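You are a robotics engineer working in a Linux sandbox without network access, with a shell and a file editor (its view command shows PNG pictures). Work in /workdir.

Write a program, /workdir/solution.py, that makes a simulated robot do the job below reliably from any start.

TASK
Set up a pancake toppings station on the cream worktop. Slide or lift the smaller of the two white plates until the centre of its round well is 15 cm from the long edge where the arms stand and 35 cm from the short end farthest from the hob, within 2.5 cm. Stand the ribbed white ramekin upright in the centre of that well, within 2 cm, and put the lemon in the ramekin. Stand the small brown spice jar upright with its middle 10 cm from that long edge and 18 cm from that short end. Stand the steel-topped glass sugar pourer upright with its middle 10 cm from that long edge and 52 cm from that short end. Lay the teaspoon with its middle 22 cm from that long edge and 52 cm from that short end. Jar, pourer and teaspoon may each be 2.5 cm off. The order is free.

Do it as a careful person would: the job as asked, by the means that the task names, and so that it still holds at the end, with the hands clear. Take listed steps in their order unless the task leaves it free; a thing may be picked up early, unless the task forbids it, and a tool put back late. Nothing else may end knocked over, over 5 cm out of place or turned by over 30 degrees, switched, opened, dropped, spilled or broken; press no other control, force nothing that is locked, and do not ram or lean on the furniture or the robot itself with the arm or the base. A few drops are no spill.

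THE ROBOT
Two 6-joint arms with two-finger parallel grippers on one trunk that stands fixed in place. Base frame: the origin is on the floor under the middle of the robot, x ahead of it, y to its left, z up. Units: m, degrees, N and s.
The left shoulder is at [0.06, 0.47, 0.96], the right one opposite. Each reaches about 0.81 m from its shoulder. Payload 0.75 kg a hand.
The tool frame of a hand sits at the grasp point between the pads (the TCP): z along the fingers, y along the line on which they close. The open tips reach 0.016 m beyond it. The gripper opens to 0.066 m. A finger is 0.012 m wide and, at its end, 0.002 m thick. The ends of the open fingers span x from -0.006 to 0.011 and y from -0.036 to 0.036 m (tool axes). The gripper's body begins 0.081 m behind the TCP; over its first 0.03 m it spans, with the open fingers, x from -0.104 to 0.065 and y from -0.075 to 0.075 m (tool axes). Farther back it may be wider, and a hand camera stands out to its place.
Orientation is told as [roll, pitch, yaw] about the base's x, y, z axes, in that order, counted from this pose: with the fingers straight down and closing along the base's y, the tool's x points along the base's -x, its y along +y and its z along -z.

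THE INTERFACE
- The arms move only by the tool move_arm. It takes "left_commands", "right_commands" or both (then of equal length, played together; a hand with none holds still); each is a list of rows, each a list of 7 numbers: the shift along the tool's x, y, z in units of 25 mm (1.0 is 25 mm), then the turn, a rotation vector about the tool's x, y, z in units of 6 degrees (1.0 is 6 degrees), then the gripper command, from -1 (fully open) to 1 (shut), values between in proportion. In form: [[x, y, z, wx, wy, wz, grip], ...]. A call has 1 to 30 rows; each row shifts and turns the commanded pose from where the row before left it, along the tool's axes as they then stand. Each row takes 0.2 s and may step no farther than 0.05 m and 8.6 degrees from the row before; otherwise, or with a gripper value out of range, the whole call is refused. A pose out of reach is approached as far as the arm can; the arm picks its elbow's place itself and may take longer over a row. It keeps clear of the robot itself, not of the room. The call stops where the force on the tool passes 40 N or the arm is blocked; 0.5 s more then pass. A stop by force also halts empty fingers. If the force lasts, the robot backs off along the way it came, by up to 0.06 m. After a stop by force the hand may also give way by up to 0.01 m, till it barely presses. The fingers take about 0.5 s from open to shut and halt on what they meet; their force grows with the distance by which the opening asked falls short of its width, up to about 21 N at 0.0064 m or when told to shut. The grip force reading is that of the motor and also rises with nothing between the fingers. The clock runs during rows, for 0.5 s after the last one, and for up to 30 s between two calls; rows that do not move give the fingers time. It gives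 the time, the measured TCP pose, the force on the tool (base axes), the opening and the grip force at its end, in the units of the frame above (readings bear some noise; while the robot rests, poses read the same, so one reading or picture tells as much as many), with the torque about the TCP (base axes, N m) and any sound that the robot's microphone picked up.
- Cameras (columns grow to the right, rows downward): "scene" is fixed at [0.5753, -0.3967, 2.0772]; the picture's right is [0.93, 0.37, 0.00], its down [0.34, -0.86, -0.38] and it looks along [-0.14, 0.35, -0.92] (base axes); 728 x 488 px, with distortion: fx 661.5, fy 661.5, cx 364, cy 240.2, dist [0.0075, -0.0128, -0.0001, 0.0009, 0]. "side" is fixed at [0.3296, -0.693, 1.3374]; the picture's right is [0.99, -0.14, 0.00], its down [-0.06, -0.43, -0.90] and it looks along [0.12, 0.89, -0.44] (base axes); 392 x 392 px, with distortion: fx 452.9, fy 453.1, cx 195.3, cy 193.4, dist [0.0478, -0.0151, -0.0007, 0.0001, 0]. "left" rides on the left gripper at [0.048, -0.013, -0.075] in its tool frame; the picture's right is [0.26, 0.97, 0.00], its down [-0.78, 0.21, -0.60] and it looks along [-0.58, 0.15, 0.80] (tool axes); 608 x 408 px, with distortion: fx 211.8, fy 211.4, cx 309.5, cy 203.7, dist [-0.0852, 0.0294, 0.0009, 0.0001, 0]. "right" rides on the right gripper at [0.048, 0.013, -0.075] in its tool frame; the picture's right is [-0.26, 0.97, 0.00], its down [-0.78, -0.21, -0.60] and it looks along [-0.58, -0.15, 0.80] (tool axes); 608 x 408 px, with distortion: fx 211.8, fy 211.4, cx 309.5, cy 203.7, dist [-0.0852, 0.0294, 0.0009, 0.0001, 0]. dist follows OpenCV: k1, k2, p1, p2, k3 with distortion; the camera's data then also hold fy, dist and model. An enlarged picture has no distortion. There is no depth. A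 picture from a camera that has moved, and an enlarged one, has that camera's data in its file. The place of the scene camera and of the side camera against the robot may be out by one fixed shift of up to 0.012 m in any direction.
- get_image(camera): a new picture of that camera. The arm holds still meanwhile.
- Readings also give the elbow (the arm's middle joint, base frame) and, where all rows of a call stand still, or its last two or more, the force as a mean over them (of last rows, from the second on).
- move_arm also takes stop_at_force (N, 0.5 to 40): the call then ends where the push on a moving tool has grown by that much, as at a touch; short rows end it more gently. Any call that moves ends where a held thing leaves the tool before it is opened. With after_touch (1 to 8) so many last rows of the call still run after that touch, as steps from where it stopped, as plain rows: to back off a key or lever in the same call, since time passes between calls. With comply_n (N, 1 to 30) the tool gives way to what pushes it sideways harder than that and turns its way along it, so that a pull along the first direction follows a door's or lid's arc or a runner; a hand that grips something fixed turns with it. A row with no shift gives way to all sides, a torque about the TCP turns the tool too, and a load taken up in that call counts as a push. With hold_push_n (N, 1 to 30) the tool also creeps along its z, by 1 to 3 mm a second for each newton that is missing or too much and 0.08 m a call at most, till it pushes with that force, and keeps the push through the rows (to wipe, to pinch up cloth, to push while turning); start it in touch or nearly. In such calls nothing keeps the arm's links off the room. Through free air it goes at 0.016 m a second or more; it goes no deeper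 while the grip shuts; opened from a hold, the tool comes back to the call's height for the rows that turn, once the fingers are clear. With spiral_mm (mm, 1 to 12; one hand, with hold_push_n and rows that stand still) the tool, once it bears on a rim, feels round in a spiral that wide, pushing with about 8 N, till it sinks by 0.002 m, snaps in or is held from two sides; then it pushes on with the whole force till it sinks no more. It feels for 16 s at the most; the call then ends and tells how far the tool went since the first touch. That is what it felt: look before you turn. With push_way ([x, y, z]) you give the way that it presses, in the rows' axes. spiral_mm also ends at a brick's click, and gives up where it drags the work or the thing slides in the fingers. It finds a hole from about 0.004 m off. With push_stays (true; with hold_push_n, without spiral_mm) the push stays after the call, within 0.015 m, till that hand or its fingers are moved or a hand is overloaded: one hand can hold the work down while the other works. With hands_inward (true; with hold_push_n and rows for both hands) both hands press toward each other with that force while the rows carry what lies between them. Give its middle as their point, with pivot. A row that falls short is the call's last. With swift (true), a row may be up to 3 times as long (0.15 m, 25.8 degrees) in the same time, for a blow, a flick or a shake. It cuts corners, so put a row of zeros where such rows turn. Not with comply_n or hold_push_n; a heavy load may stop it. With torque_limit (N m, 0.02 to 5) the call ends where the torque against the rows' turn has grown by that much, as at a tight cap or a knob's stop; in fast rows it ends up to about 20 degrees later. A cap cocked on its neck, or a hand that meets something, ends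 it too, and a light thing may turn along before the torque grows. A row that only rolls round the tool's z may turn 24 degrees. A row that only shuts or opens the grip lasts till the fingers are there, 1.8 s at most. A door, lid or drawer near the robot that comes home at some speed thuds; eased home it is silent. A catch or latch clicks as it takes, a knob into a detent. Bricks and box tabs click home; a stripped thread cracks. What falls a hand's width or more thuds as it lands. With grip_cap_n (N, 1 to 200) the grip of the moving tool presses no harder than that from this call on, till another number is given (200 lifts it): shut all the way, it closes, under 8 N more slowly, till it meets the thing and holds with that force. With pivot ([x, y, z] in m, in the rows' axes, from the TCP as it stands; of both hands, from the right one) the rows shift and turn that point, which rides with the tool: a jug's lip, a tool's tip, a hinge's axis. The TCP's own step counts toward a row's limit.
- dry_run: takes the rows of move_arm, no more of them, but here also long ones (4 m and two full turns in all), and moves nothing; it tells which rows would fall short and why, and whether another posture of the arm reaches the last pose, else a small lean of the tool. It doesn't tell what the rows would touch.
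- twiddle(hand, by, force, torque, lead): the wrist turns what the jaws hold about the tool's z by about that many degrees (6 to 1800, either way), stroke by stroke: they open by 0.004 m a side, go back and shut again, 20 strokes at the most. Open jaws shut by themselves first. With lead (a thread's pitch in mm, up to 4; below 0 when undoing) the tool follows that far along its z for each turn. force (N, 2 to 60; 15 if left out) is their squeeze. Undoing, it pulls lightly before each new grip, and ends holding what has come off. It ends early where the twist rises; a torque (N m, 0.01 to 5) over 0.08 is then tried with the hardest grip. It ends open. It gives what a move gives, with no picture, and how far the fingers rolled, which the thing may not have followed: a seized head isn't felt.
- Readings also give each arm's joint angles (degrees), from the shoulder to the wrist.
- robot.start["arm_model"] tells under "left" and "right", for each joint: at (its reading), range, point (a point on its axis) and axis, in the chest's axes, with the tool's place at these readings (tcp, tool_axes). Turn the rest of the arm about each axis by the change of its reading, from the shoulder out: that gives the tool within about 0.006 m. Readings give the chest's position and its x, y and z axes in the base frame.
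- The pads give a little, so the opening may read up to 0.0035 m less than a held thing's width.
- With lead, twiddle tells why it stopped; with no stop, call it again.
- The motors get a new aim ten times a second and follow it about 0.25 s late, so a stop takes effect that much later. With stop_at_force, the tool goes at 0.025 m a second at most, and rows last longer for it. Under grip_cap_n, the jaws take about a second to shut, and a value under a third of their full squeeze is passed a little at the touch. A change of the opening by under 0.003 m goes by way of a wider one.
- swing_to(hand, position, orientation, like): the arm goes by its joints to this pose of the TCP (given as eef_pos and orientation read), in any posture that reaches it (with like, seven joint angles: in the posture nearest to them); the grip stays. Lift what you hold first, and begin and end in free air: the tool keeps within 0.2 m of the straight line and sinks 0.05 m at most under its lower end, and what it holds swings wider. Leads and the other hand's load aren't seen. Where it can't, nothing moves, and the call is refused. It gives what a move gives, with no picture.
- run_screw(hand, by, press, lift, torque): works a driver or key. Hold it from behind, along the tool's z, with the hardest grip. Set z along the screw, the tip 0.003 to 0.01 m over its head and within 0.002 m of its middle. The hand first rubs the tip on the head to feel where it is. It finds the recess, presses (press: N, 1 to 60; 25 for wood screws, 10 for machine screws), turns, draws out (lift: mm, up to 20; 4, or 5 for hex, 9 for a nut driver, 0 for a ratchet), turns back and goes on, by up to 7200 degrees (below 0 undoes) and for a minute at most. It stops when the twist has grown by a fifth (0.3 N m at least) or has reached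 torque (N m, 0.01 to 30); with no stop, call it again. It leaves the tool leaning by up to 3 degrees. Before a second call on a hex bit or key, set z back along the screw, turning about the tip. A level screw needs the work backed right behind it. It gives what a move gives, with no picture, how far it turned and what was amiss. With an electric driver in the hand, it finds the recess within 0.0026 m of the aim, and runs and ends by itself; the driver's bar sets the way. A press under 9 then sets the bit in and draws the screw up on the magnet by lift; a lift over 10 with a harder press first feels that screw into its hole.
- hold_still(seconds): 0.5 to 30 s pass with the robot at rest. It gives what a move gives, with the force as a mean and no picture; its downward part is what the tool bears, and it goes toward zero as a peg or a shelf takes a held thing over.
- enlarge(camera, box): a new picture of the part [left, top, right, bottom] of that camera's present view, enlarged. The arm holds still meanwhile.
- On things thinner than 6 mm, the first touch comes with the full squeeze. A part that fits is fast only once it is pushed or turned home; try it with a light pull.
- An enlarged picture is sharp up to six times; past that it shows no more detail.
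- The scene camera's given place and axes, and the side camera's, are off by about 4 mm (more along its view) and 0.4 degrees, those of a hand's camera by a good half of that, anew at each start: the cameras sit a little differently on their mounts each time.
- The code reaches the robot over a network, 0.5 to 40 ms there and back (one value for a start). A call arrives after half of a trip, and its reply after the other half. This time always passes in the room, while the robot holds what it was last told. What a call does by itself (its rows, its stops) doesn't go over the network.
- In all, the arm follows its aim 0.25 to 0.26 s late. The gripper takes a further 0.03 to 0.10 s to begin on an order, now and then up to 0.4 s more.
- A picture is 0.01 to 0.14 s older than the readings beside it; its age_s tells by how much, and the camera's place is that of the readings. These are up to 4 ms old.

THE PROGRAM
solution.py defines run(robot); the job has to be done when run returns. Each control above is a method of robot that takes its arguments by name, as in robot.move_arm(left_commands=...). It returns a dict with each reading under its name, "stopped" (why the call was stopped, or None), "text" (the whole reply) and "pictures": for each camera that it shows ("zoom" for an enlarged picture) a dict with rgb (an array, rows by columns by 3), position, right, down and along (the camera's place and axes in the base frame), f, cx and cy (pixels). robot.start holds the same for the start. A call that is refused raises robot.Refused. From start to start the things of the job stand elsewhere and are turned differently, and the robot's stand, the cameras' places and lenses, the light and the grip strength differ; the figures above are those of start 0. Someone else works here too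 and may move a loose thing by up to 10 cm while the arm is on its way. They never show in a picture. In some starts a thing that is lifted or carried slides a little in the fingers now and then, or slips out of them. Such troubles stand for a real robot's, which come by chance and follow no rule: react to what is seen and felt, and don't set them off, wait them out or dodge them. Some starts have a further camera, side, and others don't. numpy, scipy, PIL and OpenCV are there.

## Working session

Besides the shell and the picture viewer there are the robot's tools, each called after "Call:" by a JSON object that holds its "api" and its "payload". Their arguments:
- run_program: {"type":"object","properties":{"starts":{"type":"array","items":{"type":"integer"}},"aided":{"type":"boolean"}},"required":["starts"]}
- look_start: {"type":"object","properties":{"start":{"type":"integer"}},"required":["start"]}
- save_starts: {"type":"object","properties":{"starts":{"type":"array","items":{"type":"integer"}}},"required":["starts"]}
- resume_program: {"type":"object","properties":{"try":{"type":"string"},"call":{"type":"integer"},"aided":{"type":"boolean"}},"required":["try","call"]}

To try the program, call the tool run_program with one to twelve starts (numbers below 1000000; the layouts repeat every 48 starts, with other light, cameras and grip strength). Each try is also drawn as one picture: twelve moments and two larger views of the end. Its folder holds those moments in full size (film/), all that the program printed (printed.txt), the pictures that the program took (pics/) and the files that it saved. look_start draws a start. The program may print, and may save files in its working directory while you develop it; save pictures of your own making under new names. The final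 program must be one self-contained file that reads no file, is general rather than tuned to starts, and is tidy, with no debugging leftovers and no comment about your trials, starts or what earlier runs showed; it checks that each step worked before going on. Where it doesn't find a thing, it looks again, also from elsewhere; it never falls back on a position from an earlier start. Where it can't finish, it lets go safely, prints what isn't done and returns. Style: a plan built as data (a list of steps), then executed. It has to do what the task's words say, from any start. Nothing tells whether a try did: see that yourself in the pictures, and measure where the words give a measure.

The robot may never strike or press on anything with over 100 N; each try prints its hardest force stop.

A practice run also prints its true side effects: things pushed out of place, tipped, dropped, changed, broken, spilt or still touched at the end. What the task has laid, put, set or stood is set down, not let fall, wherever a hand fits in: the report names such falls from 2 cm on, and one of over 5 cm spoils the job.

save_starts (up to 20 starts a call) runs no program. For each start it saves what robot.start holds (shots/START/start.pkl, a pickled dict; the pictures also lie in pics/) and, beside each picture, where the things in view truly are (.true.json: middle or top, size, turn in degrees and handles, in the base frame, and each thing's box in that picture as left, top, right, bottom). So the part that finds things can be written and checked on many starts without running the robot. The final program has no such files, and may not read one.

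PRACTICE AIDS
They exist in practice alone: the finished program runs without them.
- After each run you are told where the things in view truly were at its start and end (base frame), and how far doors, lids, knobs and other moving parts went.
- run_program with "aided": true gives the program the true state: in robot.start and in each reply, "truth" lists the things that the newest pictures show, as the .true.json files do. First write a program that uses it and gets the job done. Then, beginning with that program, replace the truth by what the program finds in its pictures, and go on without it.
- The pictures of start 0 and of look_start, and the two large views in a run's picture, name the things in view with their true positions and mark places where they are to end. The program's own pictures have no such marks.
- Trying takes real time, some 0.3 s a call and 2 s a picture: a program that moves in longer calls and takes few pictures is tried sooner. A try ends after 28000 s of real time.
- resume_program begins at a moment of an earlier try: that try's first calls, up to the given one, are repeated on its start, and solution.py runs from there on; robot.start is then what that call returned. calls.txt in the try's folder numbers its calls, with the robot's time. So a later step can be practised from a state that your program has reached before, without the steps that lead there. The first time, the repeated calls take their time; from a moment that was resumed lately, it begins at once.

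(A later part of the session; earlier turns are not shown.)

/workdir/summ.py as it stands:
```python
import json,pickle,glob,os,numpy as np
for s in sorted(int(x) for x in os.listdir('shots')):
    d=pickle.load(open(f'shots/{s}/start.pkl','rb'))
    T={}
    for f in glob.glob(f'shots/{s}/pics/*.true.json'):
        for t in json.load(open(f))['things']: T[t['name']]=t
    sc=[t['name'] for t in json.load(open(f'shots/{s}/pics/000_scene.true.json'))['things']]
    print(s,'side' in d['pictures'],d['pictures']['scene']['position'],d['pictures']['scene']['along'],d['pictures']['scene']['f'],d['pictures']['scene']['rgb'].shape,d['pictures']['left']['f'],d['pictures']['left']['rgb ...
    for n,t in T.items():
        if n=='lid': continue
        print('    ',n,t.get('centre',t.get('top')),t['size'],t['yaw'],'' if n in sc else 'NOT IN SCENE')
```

```bash
cd /workdir && sed -i "s/t\['size'\],t\['yaw'\]/t.get('size'),t.get('yaw')/" summ.py && python3 summ.py | sed -n '/^20 /,$p'; cat shots/20/pics/*.true.json | python3 -c "
import sys,re
print(set(re.findall(r'\{\"name\"[^}]*\}',sys.stdin.read())))"
cat > mont.py <<'E'
import sys,cv2,numpy as np
def mont(files,out,cols=3,scale=1.0,labels=None):
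    ims=[cv2.imread(f) if isinstance(f,str) else f for f in files]
    h=max(i.shape[0] for i in ims);w=max(i.shape[1] for i in ims)
    rows=(len(ims)+cols-1)//cols
    M=np.zeros((rows*h,cols*w,3),np.uint8)
    for k,i in enumerate(ims):
        i=i.copy()
        lab=labels[k] if labels else (files[k][-40:] if isinstance(files[k],str) else str(k))
        cv2.putText(i,lab,(4,14),0,0.45,(0,255,255),1)
        M[k//cols*h:k//cols*h+i.shape[0],k%cols*w:k%cols*w+i.shape[1]]=i
    if scale!=1: M=cv2.resize(M,None,fx=scale,fy=scale,interpolation=cv2.INTER_AREA)
    cv2.imwrite(out,M)
if __name__=='__main__':
    mont(sys.argv[4:],sys.argv[1],int(sys.argv[2]),float(sys.argv[3]))
E
mkdir -p v; python3 mont.py v/m1.png 3 0.9 shots/{0,1,2,3,4,5,6,7,8}/pics/000_scene.png; python3 mont.py v/m2.png 3 0.9 shots/{9,10,11,12,13,14,15,16,17}/pics/000_scene.png
```

```text
20 True [0.2971 0.3598 1.8751] [ 0.088  -0.3752 -0.9228] 566.6 (488, 728, 3) 211.8 (408, 608, 3) [0.3965, 0.4697, 1.0785] [0.3935, -0.2846, 1.0831] [0.0001, 0.0, 0.9599]
     side plate [0.41, 0.0, 0.86] [0.2, 0.197, 0.02] -180.0 
     island worktop [0.68, 0.35, 0.85] [0.72, 1.52] -180.0 
     ramekin [0.424, -0.341, 0.873] [0.09, 0.088, 0.046] -16.0 
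     spice jar [0.501, -0.242, 0.9] [0.043, 0.043, 0.1] -128.0 
     sugar pourer [0.511, 0.24, 0.917] [0.068, 0.068, 0.135] -131.0 
     lemon [0.546, -0.414, 0.878] [0.084, 0.058, 0.057] -2.0 
     teaspoon [0.589, -0.018, 0.857] [0.14, 0.029, 0.014] -90.0 
     bottle cap [0.405, 0.465, 1.056] [0.046, 0.046, 0.018] 162.0 
     batter bottle [0.405, 0.465, 0.956] [0.084, 0.084, 0.212] 162.0 
     pancake maker heat dial [0.456, 0.792, 0.894] None None 
     pancake [0.609, 0.74, 0.917] None None 
     dinner plate [0.705, 0.35, 0.861] [0.255, 0.251, 0.022] -180.0 
     pancake maker [0.609, 0.745, 0.883] [0.367, 0.321, 0.066] 163.0 
21 True [ 0.4647 -0.2665  1.8407] [-0.0274  0.248  -0.9684] 428.7 (488, 728, 3) 211.8 (408, 608, 3) [0.2887, 0.0317, 1.0807] [0.2716, -0.2278, 1.1492] [-0.0, -0.0, 0.9599]
     side plate [0.46, 0.0, 0.86] [0.2, 0.197, 0.02] 180.0 
     island worktop [0.73, 0.35, 0.85] [0.72, 1.52] 180.0 
     ramekin [0.438, -0.376, 0.873] [0.09, 0.088, 0.046] -180.0 
     spice jar [0.555, -0.332, 0.9] [0.043, 0.043, 0.1] -36.0 
     sugar pourer [0.561, 0.206, 0.917] [0.068, 0.068, 0.135] 131.0 
     lemon [0.722, -0.363, 0.878] [0.084, 0.058, 0.057] -147.0 
     teaspoon [0.615, -0.058, 0.857] [0.14, 0.029, 0.014] -90.0 
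22 True [0.1731 0.1242 1.8086] [ 0.2547 -0.2144 -0.9429] 579.6 (488, 728, 3) 211.8 (408, 608, 3) [0.2853, 0.0532, 1.0812] [0.3378, -0.2475, 1.1071] [-0.0, -0.0001, 0.96]
     side plate [0.41, 0.05, 0.86] [0.2, 0.197, 0.02] -180.0 
     island worktop [0.68, 0.4, 0.85] [0.72, 1.52] -180.0 
     ramekin [0.349, -0.344, 0.873] [0.09, 0.088, 0.046] -40.0 
     spice jar [0.607, -0.228, 0.9] [0.043, 0.043, 0.1] -143.0 
     sugar pourer [0.596, 0.206, 0.917] [0.068, 0.068, 0.135] 64.0 
     lemon [0.657, -0.325, 0.878] [0.084, 0.058, 0.057] -15.0 
     teaspoon [0.539, 0.034, 0.857] [0.14, 0.029, 0.014] -90.0 
23 True [0.3744 0.4358 2.0951] [ 0.0077 -0.3637 -0.9315] 661.5 (488, 728, 3) 211.8 (408, 608, 3) [0.289, 0.0275, 1.0801] [0.2859, -0.2091, 1.1181] [-0.0002, 0.0001, 0.96]
     side plate [0.41, 0.05, 0.86] [0.2, 0.197, 0.02] 180.0 
     island worktop [0.68, 0.4, 0.85] [0.72, 1.52] 180.0 
     ramekin [0.392, -0.298, 0.873] [0.09, 0.088, 0.046] -39.0 
     spice jar [0.522, -0.326, 0.9] [0.043, 0.043, 0.1] -142.0 
     sugar pourer [0.498, 0.246, 0.917] [0.068, 0.068, 0.135] -167.0 
     lemon [0.62, -0.255, 0.878] [0.084, 0.058, 0.057] -159.0 
     teaspoon [0.539, -0.065, 0.857] [0.14, 0.029, 0.014] -90.0 
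24 True [ 0.3853 -0.0885  1.8778] [-0.0858  0.1096 -0.9903] 437.0 (488, 728, 3) 211.8 (408, 608, 3) [0.2823, 0.0679, 1.0808] [0.2654, -0.1166, 1.0824] [0.0001, 0.0001, 0.9599]
     side plate [0.41, 0.1, 0.86] [0.2, 0.197, 0.02] 180.0 
     island worktop [0.68, 0.45, 0.85] [0.72, 1.52] 180.0 
     ramekin [0.342, -0.276, 0.873] [0.09, 0.088, 0.046] 92.0 
     spice jar [0.486, -0.296, 0.9] [0.043, 0.043, 0.1] -68.0 
     sugar pourer [0.44, 0.272, 0.917] [0.068, 0.068, 0.135] 170.0 
     lemon [0.718, -0.166, 0.878] [0.084, 0.058, 0.057] 178.0 
     teaspoon [0.551, 0.057, 0.857] [0.14, 0.029, 0.014] -90.0 
25 True [ 0.5968 -0.2882  1.733 ] [-0.215   0.3247 -0.9211] 528.9 (488, 728, 3) 211.8 (408, 608, 3) [0.2777, 0.0852, 1.0812] [0.2633, -0.1219, 1.0823] [0.0, -0.0, 0.96]
     side plate [0.41, 0.1, 0.86] [0.2, 0.197, 0.02] 180.0 
     island worktop [0.68, 0.45, 0.85] [0.72, 1.52] 180.0 
     ramekin [0.43, -0.183, 0.873] [0.09, 0.088, 0.046] -154.0 
     spice jar [0.6, -0.234, 0.9] [0.043, 0.043, 0.1] 88.0 
     sugar pourer [0.618, 0.141, 0.917] [0.068, 0.068, 0.135] 149.0 
     lemon [0.684, -0.121, 0.878] [0.084, 0.058, 0.057] 7.0 
     teaspoon [0.601, -0.015, 0.857] [0.14, 0.029, 0.014] -90.0 
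26 True [0.5311 0.1301 1.8375] [-0.0688 -0.1705 -0.9829] 486.3 (488, 728, 3) 211.8 (408, 608, 3) [0.2786, 0.0811, 1.1132] [0.3368, -0.2486, 1.0831] [0.0001, -0.0001, 0.9598]
     side plate [0.46, 0.05, 0.86] [0.2, 0.197, 0.02] -180.0 
     island worktop [0.73, 0.4, 0.85] [0.72, 1.52] -180.0 
     ramekin [0.402, -0.257, 0.873] [0.09, 0.088, 0.046] -137.0 
     spice jar [0.587, -0.341, 0.9] [0.043, 0.043, 0.1] -87.0 
     sugar pourer [0.653, 0.207, 0.917] [0.068, 0.068, 0.135] 104.0 
     lemon [0.664, -0.169, 0.878] [0.084, 0.058, 0.057] -52.0 
     teaspoon [0.592, 0.007, 0.857] [0.14, 0.029, 0.014] -90.0 
27 True [0.3577 0.3046 1.8137] [ 0.0973 -0.3501 -0.9316] 647.6 (488, 728, 3) 211.8 (408, 608, 3) [0.2644, 0.1192, 1.0822] [0.2724, -0.0995, 1.0819] [-0.0, 0.0002, 0.9601]
     side plate [0.41, 0.15, 0.86] [0.2, 0.197, 0.02] 180.0 
     ramekin [0.379, -0.222, 0.873] [0.09, 0.088, 0.046] -51.0 
     spice jar [0.49, -0.215, 0.9] [0.043, 0.043, 0.1] -146.0 
     sugar pourer [0.661, 0.253, 0.917] [0.068, 0.068, 0.135] -106.0 
     lemon [0.596, -0.165, 0.878] [0.084, 0.058, 0.057] -142.0 
     teaspoon [0.623, 0.12, 0.857] [0.14, 0.029, 0.014] -90.0 
28 True [ 0.5558 -0.0907  1.8143] [-0.1613  0.1114 -0.9806] 481.1 (488, 728, 3) 211.8 (408, 608, 3) [0.2836, 0.0623, 1.0811] [0.3005, -0.1878, 1.1095] [-0.0001, 0.0001, 0.96]
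     side plate [0.41, 0.05, 0.86] [0.2, 0.197, 0.02] -180.0 
     island worktop [0.68, 0.4, 0.85] [0.72, 1.52] -180.0 
     ramekin [0.385, -0.261, 0.873] [0.09, 0.088, 0.046] -76.0 
     spice jar [0.588, -0.323, 0.9] [0.043, 0.043, 0.1] -109.0 
     sugar pourer [0.577, 0.208, 0.917] [0.068, 0.068, 0.135] -116.0 
     lemon [0.648, -0.204, 0.878] [0.084, 0.058, 0.057] 27.0 
     teaspoon [0.601, -0.057, 0.857] [0.14, 0.029, 0.014] -90.0 
29 True [ 0.5392 -0.0639  2.2131] [-0.1176 -0.0111 -0.993 ] 661.5 (488, 728, 3) 211.8 (408, 608, 3) [0.2812, 0.0716, 1.0815] [0.352, -0.2257, 1.0824] [0.0001, -0.0, 0.9601]
     side plate [0.41, 0.05, 0.86] [0.2, 0.197, 0.02] -180.0 
     island worktop [0.68, 0.4, 0.85] [0.72, 1.52] -180.0 
     ramekin [0.353, -0.345, 0.873] [0.09, 0.088, 0.046] -100.0 
     spice jar [0.572, -0.219, 0.9] [0.043, 0.043, 0.1] 63.0 
     sugar pourer [0.658, 0.133, 0.917] [0.068, 0.068, 0.135] 70.0 
     lemon [0.606, -0.307, 0.878] [0.084, 0.058, 0.057] -158.0 
     teaspoon [0.591, 0.001, 0.857] [0.14, 0.029, 0.014] -90.0 
30 True [ 0.5893 -0.1657  1.8643] [-0.1888  0.1709 -0.967 ] 544.9 (488, 728, 3) 211.8 (408, 608, 3) [0.2742, 0.0964, 1.0813] [0.3531, -0.225, 1.0825] [-0.0, -0.0, 0.9601]
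     side plate [0.41, 0.1, 0.86] [0.2, 0.197, 0.02] -180.0 
     island worktop [0.68, 0.45, 0.85] [0.72, 1.52] -180.0 
     ramekin [0.35, -0.293, 0.873] [0.09, 0.088, 0.046] -38.0 
     spice jar [0.506, -0.193, 0.9] [0.043, 0.043, 0.1] 17.0 
     sugar pourer [0.689, 0.205, 0.917] [0.068, 0.068, 0.135] -83.0 
     lemon [0.699, -0.153, 0.878] [0.084, 0.058, 0.057] 30.0 
     teaspoon [0.613, -0.03, 0.857] [0.14, 0.029, 0.014] -90.0 
31 True [ 0.5801 -0.2413  1.8245] [-0.1801  0.1921 -0.9647] 493.2 (488, 728, 3) 211.8 (408, 608, 3) [0.2884, 0.032, 1.081] [0.271, -0.2291, 1.1428] [-0.0001, -0.0, 0.9601]
     side plate [0.41, 0.05, 0.86] [0.2, 0.197, 0.02] 180.0 
     island worktop [0.68, 0.4, 0.85] [0.72, 1.52] 180.0 
     ramekin [0.408, -0.353, 0.873] [0.09, 0.088, 0.046] -111.0 
     spice jar [0.502, -0.195, 0.9] [0.043, 0.043, 0.1] 152.0 
     sugar pourer [0.645, 0.144, 0.917] [0.068, 0.068, 0.135] 60.0 
     lemon [0.696, -0.261, 0.878] [0.084, 0.058, 0.057] -15.0 
     teaspoon [0.54, 0.036, 0.857] [0.14, 0.029, 0.014] -90.0 
32 True [ 0.5963 -0.0964  1.8647] [-0.2142  0.0104 -0.9767] 595.6 (488, 728, 3) 211.8 (408, 608, 3) [0.286, 0.0488, 1.081] [0.3245, -0.2639, 1.1183] [0.0001, -0.0, 0.9602]
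     side plate [0.41, 0.0, 0.86] [0.2, 0.197, 0.02] 180.0 
     island worktop [0.68, 0.35, 0.85] [0.72, 1.52] 180.0 
     ramekin [0.382, -0.318, 0.873] [0.09, 0.088, 0.046] 149.0 
     spice jar [0.498, -0.389, 0.9] [0.043, 0.043, 0.1] 14.0 
     sugar pourer [0.411, 0.162, 0.917] [0.068, 0.068, 0.135] 162.0 
     lemon [0.632, -0.372, 0.878] [0.084, 0.058, 0.057] -42.0 
     teaspoon [0.626, 0.001, 0.857] [0.14, 0.029, 0.014] -90.0 
     bottle cap [0.405, 0.465, 1.056] [0.046, 0.046, 0.018] 162.0 
33 True [ 0.6803 -0.1466  1.8475] [-0.2656  0.189  -0.9454] 661.5 (488, 728, 3) 211.8 (408, 608, 3) [0.2846, 0.0579, 1.0809] [0.3612, -0.2723, 1.0831] [0.0, 0.0001, 0.9602]
     side plate [0.41, 0.05, 0.86] [0.2, 0.197, 0.02] 180.0 
     island worktop [0.68, 0.4, 0.85] [0.72, 1.52] 180.0 
     ramekin [0.4, -0.234, 0.873] [0.09, 0.088, 0.046] -180.0 
     spice jar [0.458, -0.339, 0.9] [0.043, 0.043, 0.1] -114.0 
     sugar pourer [0.681, 0.207, 0.917] [0.068, 0.068, 0.135] -54.0 
     lemon [0.509, -0.251, 0.878] [0.084, 0.058, 0.057] -155.0 
     teaspoon [0.625, 0.076, 0.857] [0.14, 0.029, 0.014] -90.0 
34 True [ 0.5775 -0.1585  1.8768] [-0.102   0.203  -0.9739] 639.2 (488, 728, 3) 211.8 (408, 608, 3) [0.2801, 0.0757, 1.0814] [0.2991, -0.1895, 1.0837] [-0.0, 0.0, 0.9601]
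     side plate [0.41, 0.1, 0.86] [0.2, 0.197, 0.02] 180.0 
     island worktop [0.68, 0.45, 0.85] [0.72, 1.52] 180.0 
     ramekin [0.335, -0.267, 0.873] [0.09, 0.088, 0.046] -87.0 
     spice jar [0.606, -0.201, 0.9] [0.043, 0.043, 0.1] -74.0 
     sugar pourer [0.691, 0.234, 0.917] [0.068, 0.068, 0.135] 56.0 
     lemon [0.606, -0.074, 0.878] [0.084, 0.058, 0.057] 100.0 
     teaspoon [0.542, 0.021, 0.857] [0.14, 0.029, 0.014] -90.0 
35 True [ 0.441  -0.1757  2.1884] [-0.0594  0.103  -0.9929] 661.5 (488, 728, 3) 211.8 (408, 608, 3) [0.2829, 0.0652, 1.0813] [0.3017, -0.1859, 1.0826] [-0.0, 0.0001, 0.9601]
     side plate [0.41, 0.05, 0.86] [0.2, 0.197, 0.02] 180.0 
     island worktop [0.68, 0.4, 0.85] [0.72, 1.52] 180.0 
     ramekin [0.338, -0.306, 0.873] [0.09, 0.088, 0.046] 7.0 
     spice jar [0.438, -0.319, 0.9] [0.043, 0.043, 0.1] -122.0 
     sugar pourer [0.615, 0.17, 0.917] [0.068, 0.068, 0.135] -23.0 
     lemon [0.665, -0.117, 0.878] [0.084, 0.058, 0.057] -144.0 
     teaspoon [0.547, -0.048, 0.857] [0.14, 0.029, 0.014] -90.0 
{'{"name": "island worktop", "top": [0.68, 0.35, 0.85], "size": [0.72, 1.52], "yaw": -180.0}', '{"name": "sugar pourer", "centre": [0.511, 0.24, 0.917], "size": [0.068, 0.068, 0.135], "yaw": -131.0, "tilt": 0, "foot_top_z": [0.85, 0.985]}', '{"name": "bottle cap", "centre": [0.405, 0.465, 1.056], "size": [0.046, 0.046, 0.018], "yaw": 162.0, "tilt": 0, "foot_top_z": [1.047, 1.065]}', '{"name": "ramekin", "centre": [0.424, -0.341, 0.873], "size": [0.09, 0.088, 0.046], "yaw": -16.0, "tilt": 0, "foot_top_z": [0.85, 0.896], "box": [363, 88, 406, 135]}', '{"name": "spice jar", "centre": [0.501, -0.242, 0.9], "size": [0.043, 0.043, 0.1], "yaw": -128.0, "tilt": 0, "foot_top_z": [0.85, 0.95], "box": [325, 127, 348, 158]}', '{"name": "ramekin",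 "centre": [0.424, -0.341, 0.873], "size": [0.09, 0.088, 0.046], "yaw": -16.0, "tilt": 0, "foot_top_z": [0.85, 0.896]}', '{"name": "teaspoon", "centre": [0.589, -0.018, 0.857], "size": [0.14, 0.029, 0.014], "yaw": -90.0, "tilt": 0, "foot_top_z": [0.85, 0.864], "handles": [[0.589, 0.001, 0.857]]}', '{"name": "pancake maker heat dial", "centre": [0.456, 0.792, 0.894], "handles": [[0.454, 0.792, 0.898]], "moves": "turns", "axis": [0.38, -0.12, -0.92], "pivot": [0.458, 0.791, 0.888], "now": 0.0, "shut_open": [0.0, 180.0], "box": [481, 182, 503, 202]}', '{"name": "batter bottle", "centre": [0.405, 0.465, 0.956], "size": [0.084, 0.084, 0.212], "yaw": 162.0, "tilt": 0, "foot_top_z": [0.85, 1.062], "box": [235, 65, 353, 185]}', '{"name": "spice jar", "centre": [0.501, -0.242, 0.9], "size": [0.043, 0.043, 0.1], "yaw": -128.0, "tilt": 0, "foot_top_z": [0.85, 0.95], "box": [104, 221, 120, 250]}', '{"name": "dinner plate", "centre": [0.705, 0.35, 0.861], "size": [0.255, 0.251, 0.022], "yaw": -180.0, "tilt": 0, "foot_top_z": [0.85, 0.872]}', '{"name": "lemon", "centre": [0.546, -0.414, 0.878], "size": [0.084, 0.058, 0.057], "yaw": -2.0, "tilt": 0, "foot_top_z": [0.85, 0.907], "box": [36, 237, 60, 259]}', '{"name": "teaspoon", "centre": [0.589, -0.018, 0.857], "size": [0.14, 0.029, 0.014], "yaw": -90.0, "tilt": 0, "foot_top_z": [0.85, 0.864], "handles": [[0.589, 0.001, 0.857]], "box": [164, 256, 214, 263]}', '{"name": "side plate", "centre": [0.41, 0.0, 0.86], "size": [0.2, 0.197, 0.02], "yaw": -180.0, "tilt": 0, "foot_top_z": [0.85, 0.87]}', '{"name": "dinner plate", "centre": [0.705, 0.35, 0.861], "size": [0.255, 0.251, 0.022], "yaw": -180.0, "tilt": 0, "foot_top_z": [0.85, 0.872], "box": [183, 200, 277, 283]}', '{"name": "bottle cap", "centre": [0.405, 0.465, 1.056], "size": [0.046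, 0.046, 0.018], "yaw": 162.0, "tilt": 0, "foot_top_z": [1.047, 1.065], "box": [340, 162, 357, 173]}', '{"name": "ramekin", "centre": [0.424, -0.341, 0.873], "size": [0.09, 0.088, 0.046], "yaw": -16.0, "tilt": 0, "foot_top_z": [0.85, 0.896], "box": [69, 215, 99, 241]}', '{"name": "pancake maker", "centre": [0.609, 0.745, 0.883], "size": [0.367, 0.321, 0.066], "yaw": 163.0, "tilt": 0, "foot_top_z": [0.85, 0.916]}', '{"name": "bottle cap", "centre": [0.405, 0.465, 1.056], "size": [0.046, 0.046, 0.018], "yaw": 162.0, "tilt": 0, "foot_top_z": [1.047, 1.065], "box": [245, 135, 336, 224]}', '{"name": "side plate", "centre": [0.41, 0.0, 0.86], "size": [0.2, 0.197, 0.02], "yaw": -180.0, "tilt": 0, "foot_top_z": [0.85, 0.87], "box": [163, 211, 225, 241]}', '{"name": "spice jar", "centre": [0.501, -0.242, 0.9], "size": [0.043, 0.043, 0.1], "yaw": -128.0, "tilt": 0, "foot_top_z": [0.85, 0.95]}', '{"name": "sugar pourer", "centre": [0.511, 0.24, 0.917], "size": [0.068, 0.068, 0.135], "yaw": -131.0, "tilt": 0, "foot_top_z": [0.85, 0.985], "box": [51, 120, 163, 165]}', '{"name": "batter bottle", "centre": [0.405, 0.465, 0.956], "size": [0.084, 0.084, 0.212], "yaw": 162.0, "tilt": 0, "foot_top_z": [0.85, 1.062], "box": [325, 171, 361, 234]}', '{"name": "ramekin", "centre": [0.424, -0.341, 0.873], "size": [0.09, 0.088, 0.046], "yaw": -16.0, "tilt": 0, "foot_top_z": [0.85, 0.896], "box": [247, 97, 318, 171]}', '{"name": "pancake maker", "centre": [0.609, 0.745, 0.883], "size": [0.367, 0.321, 0.066], "yaw": 163.0, "tilt": 0, "foot_top_z": [0.85, 0.916], "box": [329, 158, 507, 306]}', '{"name": "batter bottle", "centre": [0.405, 0.465, 0.956], "size": [0.084, 0.084, 0.212], "yaw": 162.0, "tilt": 0, "foot_top_z": [0.85, 1.062]}', '{"name": "sugar pourer", "centre": [0.511, 0.24, 0.917], "size":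 [0.068, 0.068, 0.135], "yaw": -131.0, "tilt": 0, "foot_top_z": [0.85, 0.985], "box": [236, 344, 284, 393]}', '{"name": "lemon", "centre": [0.546, -0.414, 0.878], "size": [0.084, 0.058, 0.057], "yaw": -2.0, "tilt": 0, "foot_top_z": [0.85, 0.907], "box": [318, 57, 356, 87]}', '{"name": "lid", "centre": [0.501, -0.242, 0.944], "size": [0.039, 0.039, 0.018], "yaw": -128.0, "tilt": 0, "foot_top_z": [0.935, 0.953], "box": [326, 113, 346, 135]}', '{"name": "pancake", "centre": [0.609, 0.74, 0.917], "corners": [[0.627, 0.683, 0.916], [0.663, 0.761, 0.916], [0.586, 0.798, 0.916], [0.549, 0.72, 0.916]], "top_z": 0.921, "box": [406, 242, 435, 277]}', '{"name": "pancake maker heat dial", "centre": [0.456, 0.792, 0.894], "handles": [[0.454, 0.792, 0.898]], "moves": "turns", "axis": [0.38, -0.12, -0.92], "pivot": [0.458, 0.791, 0.888], "now": 0.0, "shut_open": [0.0, 180.0]}', '{"name": "side plate", "centre": [0.41, 0.0, 0.86], "size": [0.2, 0.197, 0.02], "yaw": -180.0, "tilt": 0, "foot_top_z": [0.85, 0.87], "box": [299, 213, 404, 311]}', '{"name": "dinner plate", "centre": [0.705, 0.35, 0.861], "size": [0.255, 0.251, 0.022], "yaw": -180.0, "tilt": 0, "foot_top_z": [0.85, 0.872], "box": [284, 251, 392, 312]}', '{"name": "pancake", "centre": [0.609, 0.74, 0.917], "corners": [[0.627, 0.683, 0.916], [0.663, 0.761, 0.916], [0.586, 0.798, 0.916], [0.549, 0.72, 0.916]], "top_z": 0.921}', '{"name": "lid", "centre": [0.501, -0.242, 0.944], "size": [0.039, 0.039, 0.018], "yaw": -128.0, "tilt": 0, "foot_top_z": [0.935, 0.953]}', '{"name": "spice jar", "centre": [0.501, -0.242, 0.9], "size": [0.043, 0.043, 0.1], "yaw": -128.0, "tilt": 0, "foot_top_z": [0.85, 0.95], "box": [349, 150, 388, 194]}', '{"name": "lemon", "centre": [0.546, -0.414, 0.878], "size": [0.084, 0.058, 0.057], "yaw": -2.0, "tilt":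 0, "foot_top_z": [0.85, 0.907]}', '{"name": "lemon", "centre": [0.546, -0.414, 0.878], "size": [0.084, 0.058, 0.057], "yaw": -2.0, "tilt": 0, "foot_top_z": [0.85, 0.907], "box": [248, 189, 284, 235]}', '{"name": "lid", "centre": [0.501, -0.242, 0.944], "size": [0.039, 0.039, 0.018], "yaw": -128.0, "tilt": 0, "foot_top_z": [0.935, 0.953], "box": [357, 177, 393, 211]}', '{"name": "teaspoon", "centre": [0.589, -0.018, 0.857], "size": [0.14, 0.029, 0.014], "yaw": -90.0, "tilt": 0, "foot_top_z": [0.85, 0.864], "handles": [[0.589, 0.001, 0.857]], "box": [254, 202, 280, 268]}', '{"name": "dinner plate", "centre": [0.705, 0.35, 0.861], "size": [0.255, 0.251, 0.022], "yaw": -180.0, "tilt": 0, "foot_top_z": [0.85, 0.872], "box": [61, 335, 210, 489]}', '{"name": "lid", "centre": [0.501, -0.242, 0.944], "size": [0.039, 0.039, 0.018], "yaw": -128.0, "tilt": 0, "foot_top_z": [0.935, 0.953], "box": [104, 212, 118, 224]}', '{"name": "side plate", "centre": [0.41, 0.0, 0.86], "size": [0.2, 0.197, 0.02], "yaw": -180.0, "tilt": 0, "foot_top_z": [0.85, 0.87], "box": [473, -27, 654, 142]}', '{"name": "sugar pourer", "centre": [0.511, 0.24, 0.917], "size": [0.068, 0.068, 0.135], "yaw": -131.0, "tilt": 0, "foot_top_z": [0.85, 0.985], "box": [264, 203, 289, 252]}'}
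```

View /workdir/v/m1.png

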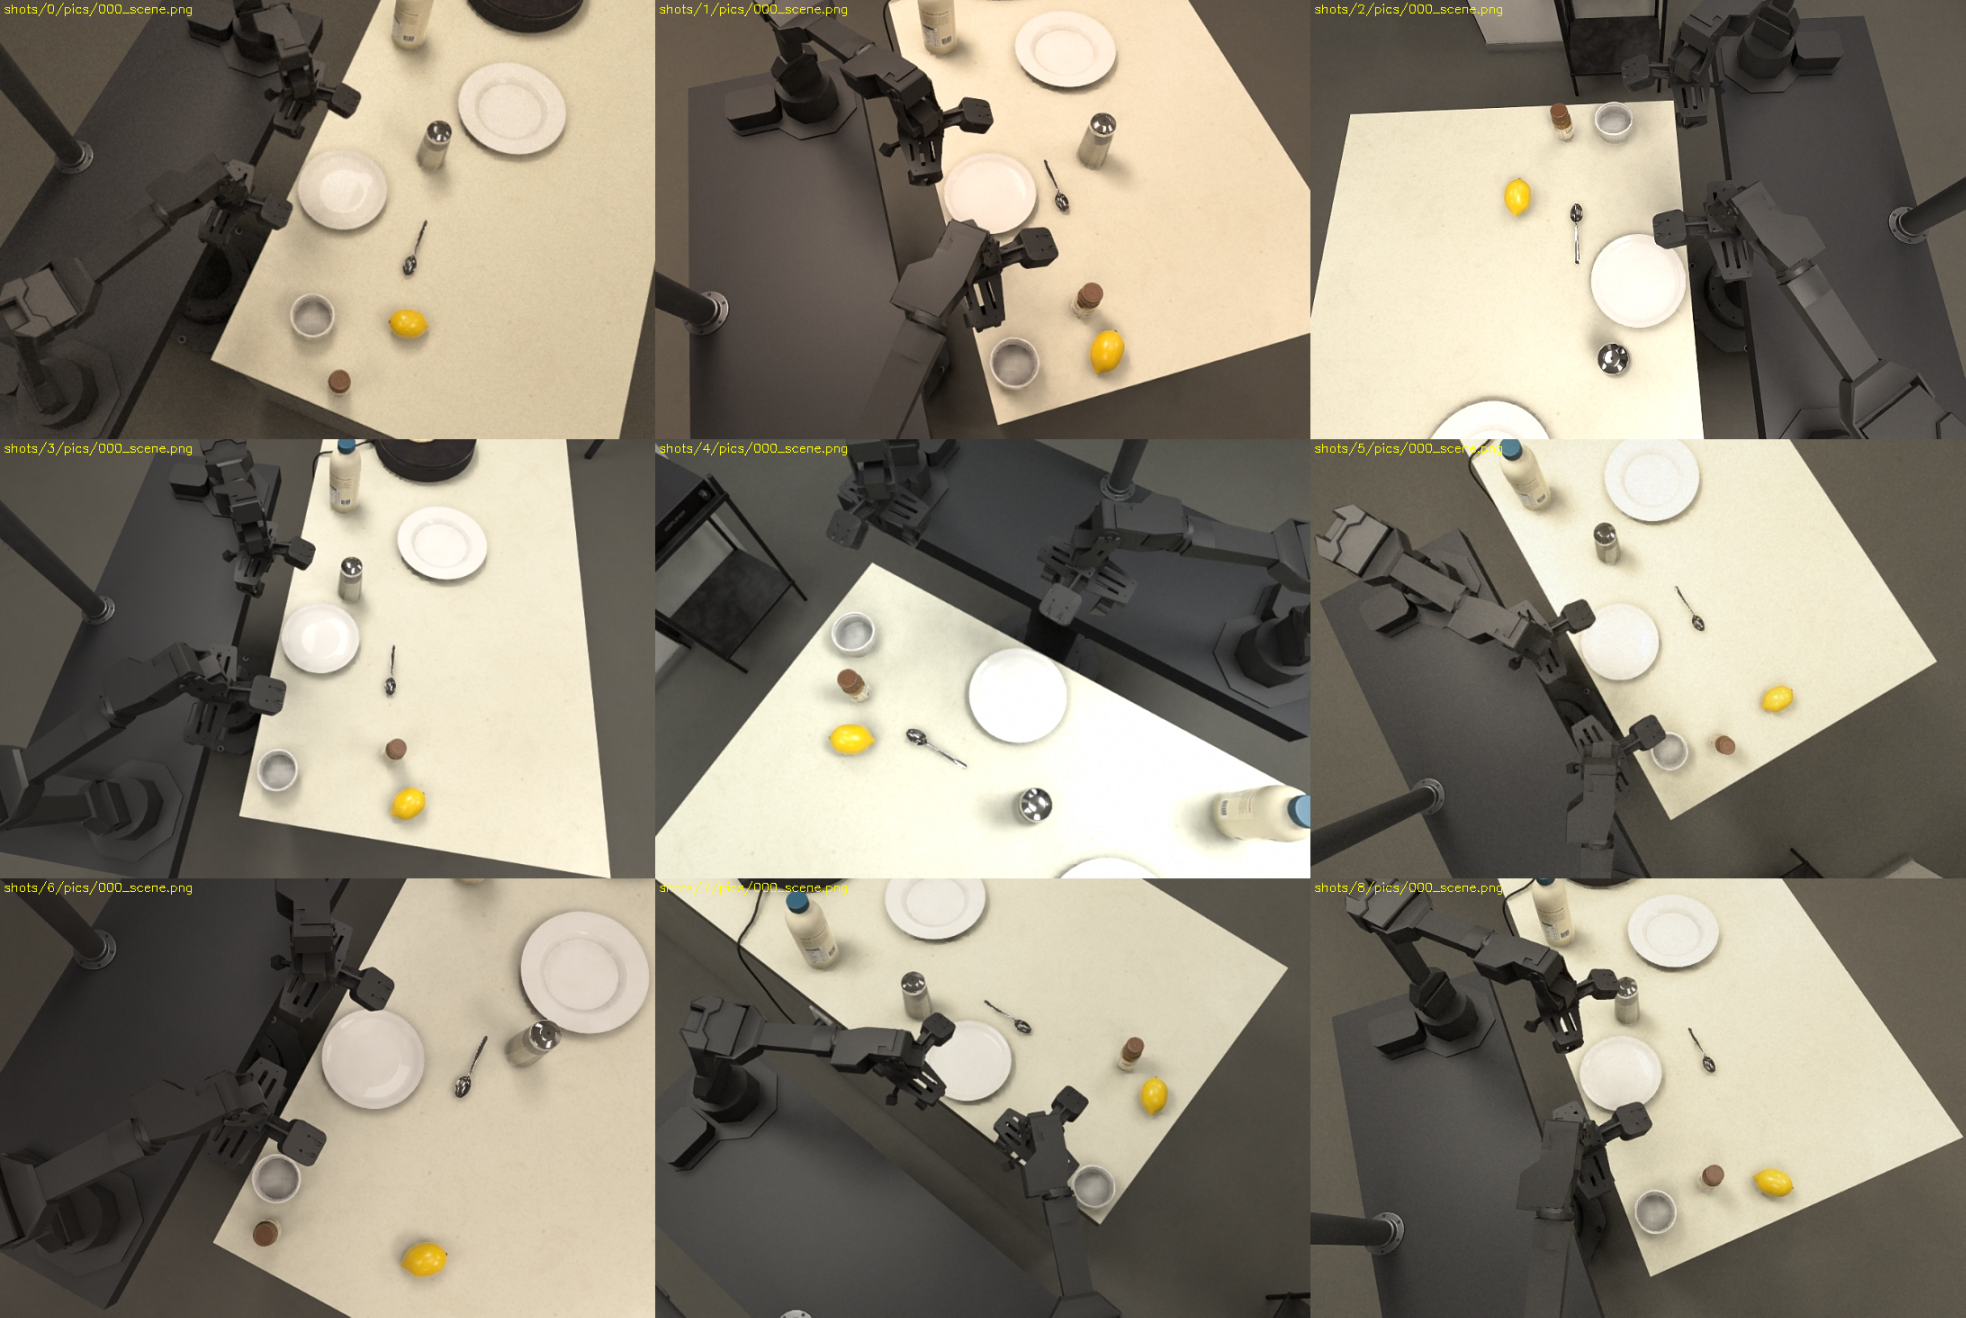

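View /workdir/v/m2.png

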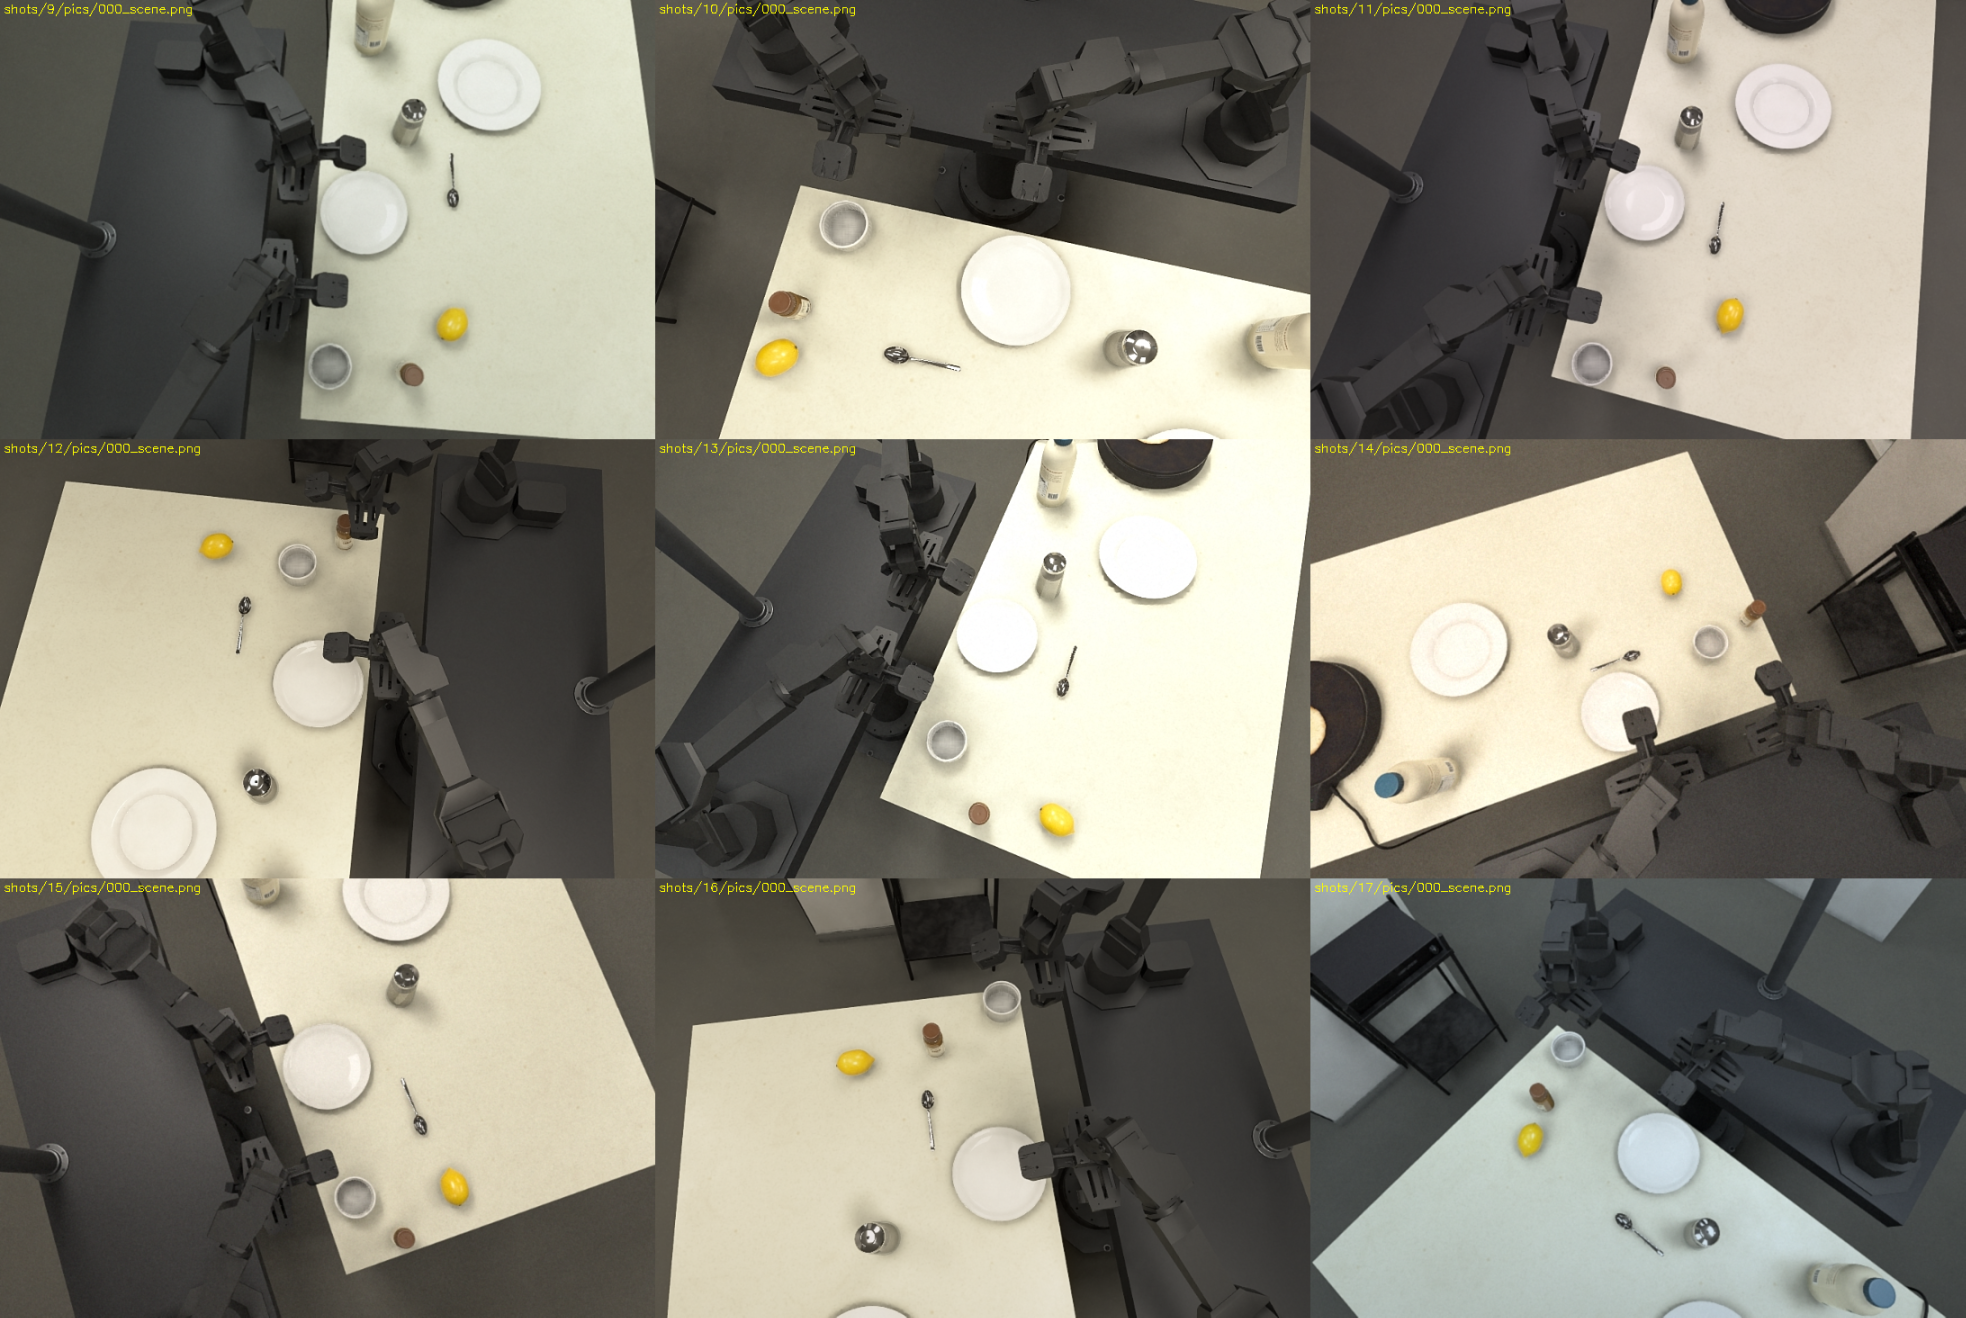

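```bash
cd /workdir && cat > solution.py <<'E'
import numpy as np, pickle, time
from scipy.spatial.transform import Rotation as Rot
R0=np.diag([-1.,1,-1])
def pose(r,h):
    return np.array(r[h+'_eef_pos']), Rot.from_euler('xyz',r[h+'_orientation'],degrees=True).as_matrix()@R0
def rows_to(p,R,p1,R1,g,step=0.03,ang=7):
    rv=Rot.from_matrix(R.T@R1).as_rotvec()
    n=int(max(1,np.ceil(np.linalg.norm(p1-p)/step),np.ceil(np.degrees(np.linalg.norm(rv))/ang)))
    out=[]
    for i in range(n):
        Ri=R@Rot.from_rotvec(rv*i/n).as_matrix()
        out.append([*(Ri.T@(p1-p)/n/0.025),*(np.degrees(rv)/n/6),g])
    return [[float(x) for x in r] for r in out]
def run(robot):
    r=robot.start
    print([a for a in dir(robot) if not a.startswith('_')])
    print(r['truth'])
    T={t['name']:t for t in (r['truth'] if isinstance(r['truth'],list) else r['truth']['things'])}
    for cam in ('side','scene'):
        P=r['pictures'][cam]
        for n in ('side plate','ramekin','spice jar','sugar pourer','lemon','teaspoon'):
            d=np.array(T[n]['centre'])-P['position']; z=d@P['along']
            u=P['cx']+P['f']*d@P['right']/z; v=P['cy']+P['f']*d@P['down']/z
            s=max(T[n]['size'])*0.65*P['f']/z
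            z=robot.enlarge(camera=cam,box=[int(u-s),int(v-s),int(u+s),int(v+s)])
            print(n,[int(u-s),int(v-s),int(u+s),int(v+s)],{k:(v if k!='rgb' else v.shape) for k,v in z['pictures']['zoom'].items()})
    print(z['text'],z.keys())
    p,R=pose(r,'right')
    for i in range(3):
        r=robot.move_arm(right_commands=[[0,0,0,0,0,0,-1]]); print(r['t'],r['right_eef_pos'],r['right_orientation'],r['right_contact_force'])
    print(r['text'],r['pictures'].keys())
    for i in range(6):
        r=robot.move_arm(right_commands=[[-0.08,0,0,0,0,0,-1]]); print(r['t'],r['right_eef_pos'],r['right_orientation'],r['right_contact_force'])
    r=robot.move_arm(right_commands=[[-1,0,0,0,0,0,-1]]*8); print(r['t'],r['right_eef_pos'],r['right_orientation'],r['right_contact_force'])
    print(r['text'])
    for i in range(3):
        r=robot.move_arm(right_commands=[[0,0,0,0,0,0,-1]]); print(r['t'],r['right_eef_pos'],r['right_orientation'],r['right_contact_force'])
    r=robot.move_arm(right_commands=[[1,0,0,0,0,0,-1]]*8); print(r['t'],r['right_eef_pos'],r['right_orientation'],r['right_contact_force'])
    r=robot.dry_run(right_commands=[[-8,0,0,0,0,0,-1]]*3); print(r)
E
```

```text
(no output)
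```

Call:
{"api": "run_program", "payload": {"starts": [0], "aided": true}}

```text
start 0: the program ran to its end; ended at 13 s after 27 calls; force stops 0; side effects: none; picture: runs/003_start0/film.png
truly, at the start (base frame, m): side plate middle [0.41, 0.15, 0.86], turned 180.0 degrees; island worktop top [0.68, 0.5, 0.85], turned 180.0 degrees; ramekin middle [0.461, -0.147, 0.873], turned 164.0 degrees; spice jar middle [0.56, -0.251, 0.9], turned -72.0 degrees; sugar pourer middle [0.568, 0.306, 0.917], turned 97.0 degrees; lemon middle [0.649, -0.085, 0.878], turned -161.0 degrees; teaspoon middle [0.609, 0.085, 0.857], turned -90.0 degrees; lid middle [0.56, -0.251, 0.944], turned -72.0 degrees
truly, at the end (base frame, m): side plate middle [0.41, 0.15, 0.86], turned 180.0 degrees; island worktop top [0.68, 0.5, 0.85], turned 180.0 degrees; ramekin middle [0.461, -0.147, 0.873], turned 164.0 degrees; spice jar middle [0.56, -0.251, 0.9], turned -72.0 degrees; sugar pourer middle [0.568, 0.306, 0.917], turned 97.0 degrees; lemon middle [0.649, -0.085, 0.878], turned -161.0 degrees; teaspoon middle [0.609, 0.085, 0.857], turned -90.0 degrees; lid middle [0.56, -0.251, 0.944], turned -72.0 degrees
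.6]
left_ft_torque: [0.0, 0.12, -0.02]
left_gripper_width: 0.0659
left_gripper_force: 0.0
left_joint angles: [50.4, 8.8, 0.0, 74.6, 0.0, 97.3, 50.2]
left_elbow: [0.127, 0.389, 1.247]
right_eef_pos: [0.39, -0.0798, 1.0838]
right_orientation: [0.0, 0.3, 0.0]
right_contact_force: [-9.3, -9.8, -4.5]
right_ft_torque: [0.28, -0.34, -0.09]
right_gripper_width: 0.0659
right_gripper_force: 0.1
right_joint angles: [49.7, 44.3, 0.0, 15.5, 0.2, 120.4, 49.8]
right_elbow: [0.2228, -0.2782, 1.1327]
right hand out of reach, approached as far as the arm can: row 5 (row 5: the arm is stretched; short by 0.024 m and 0.0 degrees)
right joints allow a turn about the tool's z of: [120.0, -220.0]
chest position: [-0.0, 0.0001, 0.96]
chest axes: [[1.0, 0.0, 0.0], [0.0, 1.0, 0.0], [0.0, 0.0, 1.0]]
8.9 [0.3902, -0.0797, 1.084] [0.0, 0.2, 0.0] [-8.9, -9.1, -4.2]
9.6 [0.3902, -0.0797, 1.084] [0.0, 0.2, 0.0] [-7.7, -9.1, -4.4]
10.3 [0.3903, -0.0797, 1.0841] [0.1, 0.2, 0.0] [-8.1, -8.4, -4.2]
12.5 [0.1918, -0.077, 1.0778] [-1.5, 0.7, 0.1] [7.0, 20.4, 9.0]
{'stopped': None, 'text': 'right hand would fall short: row 2, 3 (row 2: the arm is stretched; short by 0.204 m and 0.0 degrees; no clear posture reaches the last pose from here)', 'right hand would fall short': 'row 2, 3 (row 2: the arm is stretched; short by 0.204 m and 0.0 degrees; no clear posture reaches the last pose from here)', 'truth': [{'name': 'side plate', 'centre': [0.41, 0.15, 0.86], 'size': [0.2, 0.197, 0.02], 'yaw': 180.0, 'tilt': 0, 'foot_top_z': [0.85, 0.87]}, {'name': 'island worktop', 'top': [0.68, 0.5, 0.85], 'size': [0.72, 1.52], 'yaw': 180.0}, {'name': 'ramekin', 'centre': [0.461, -0.147, 0.873], 'size': [0.09, 0.088, 0.046], 'yaw': 164.0, 'tilt': 0, 'foot_top_z': [0.85, 0.896]}, {'name': 'spice jar', 'centre': [0.56, -0.251,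 0.9], 'size': [0.043, 0.043, 0.1], 'yaw': -72.0, 'tilt': 0, 'foot_top_z': [0.85, 0.95]}, {'name': 'sugar pourer', 'centre': [0.568, 0.306, 0.917], 'size': [0.068, 0.068, 0.135], 'yaw': 97.0, 'tilt': 0, 'foot_top_z': [0.85, 0.985]}, {'name': 'lemon', 'centre': [0.649, -0.085, 0.878], 'size': [0.084, 0.058, 0.057], 'yaw': -161.0, 'tilt': 0, 'foot_top_z': [0.85, 0.907]}, {'name': 'teaspoon', 'centre': [0.609, 0.085, 0.857], 'size': [0.14, 0.029, 0.014], 'yaw': -90.0, 'tilt': 0, 'foot_top_z': [0.85, 0.864], 'handles': [[0.609, 0.104, 0.857]]}, {'name': 'lid', 'centre': [0.56, -0.251, 0.944], 'size': [0.039, 0.039, 0.018], 'yaw': -72.0, 'tilt': 0, 'foot_top_z': [0.935, 0.953]}], 'pictures': {}}
```

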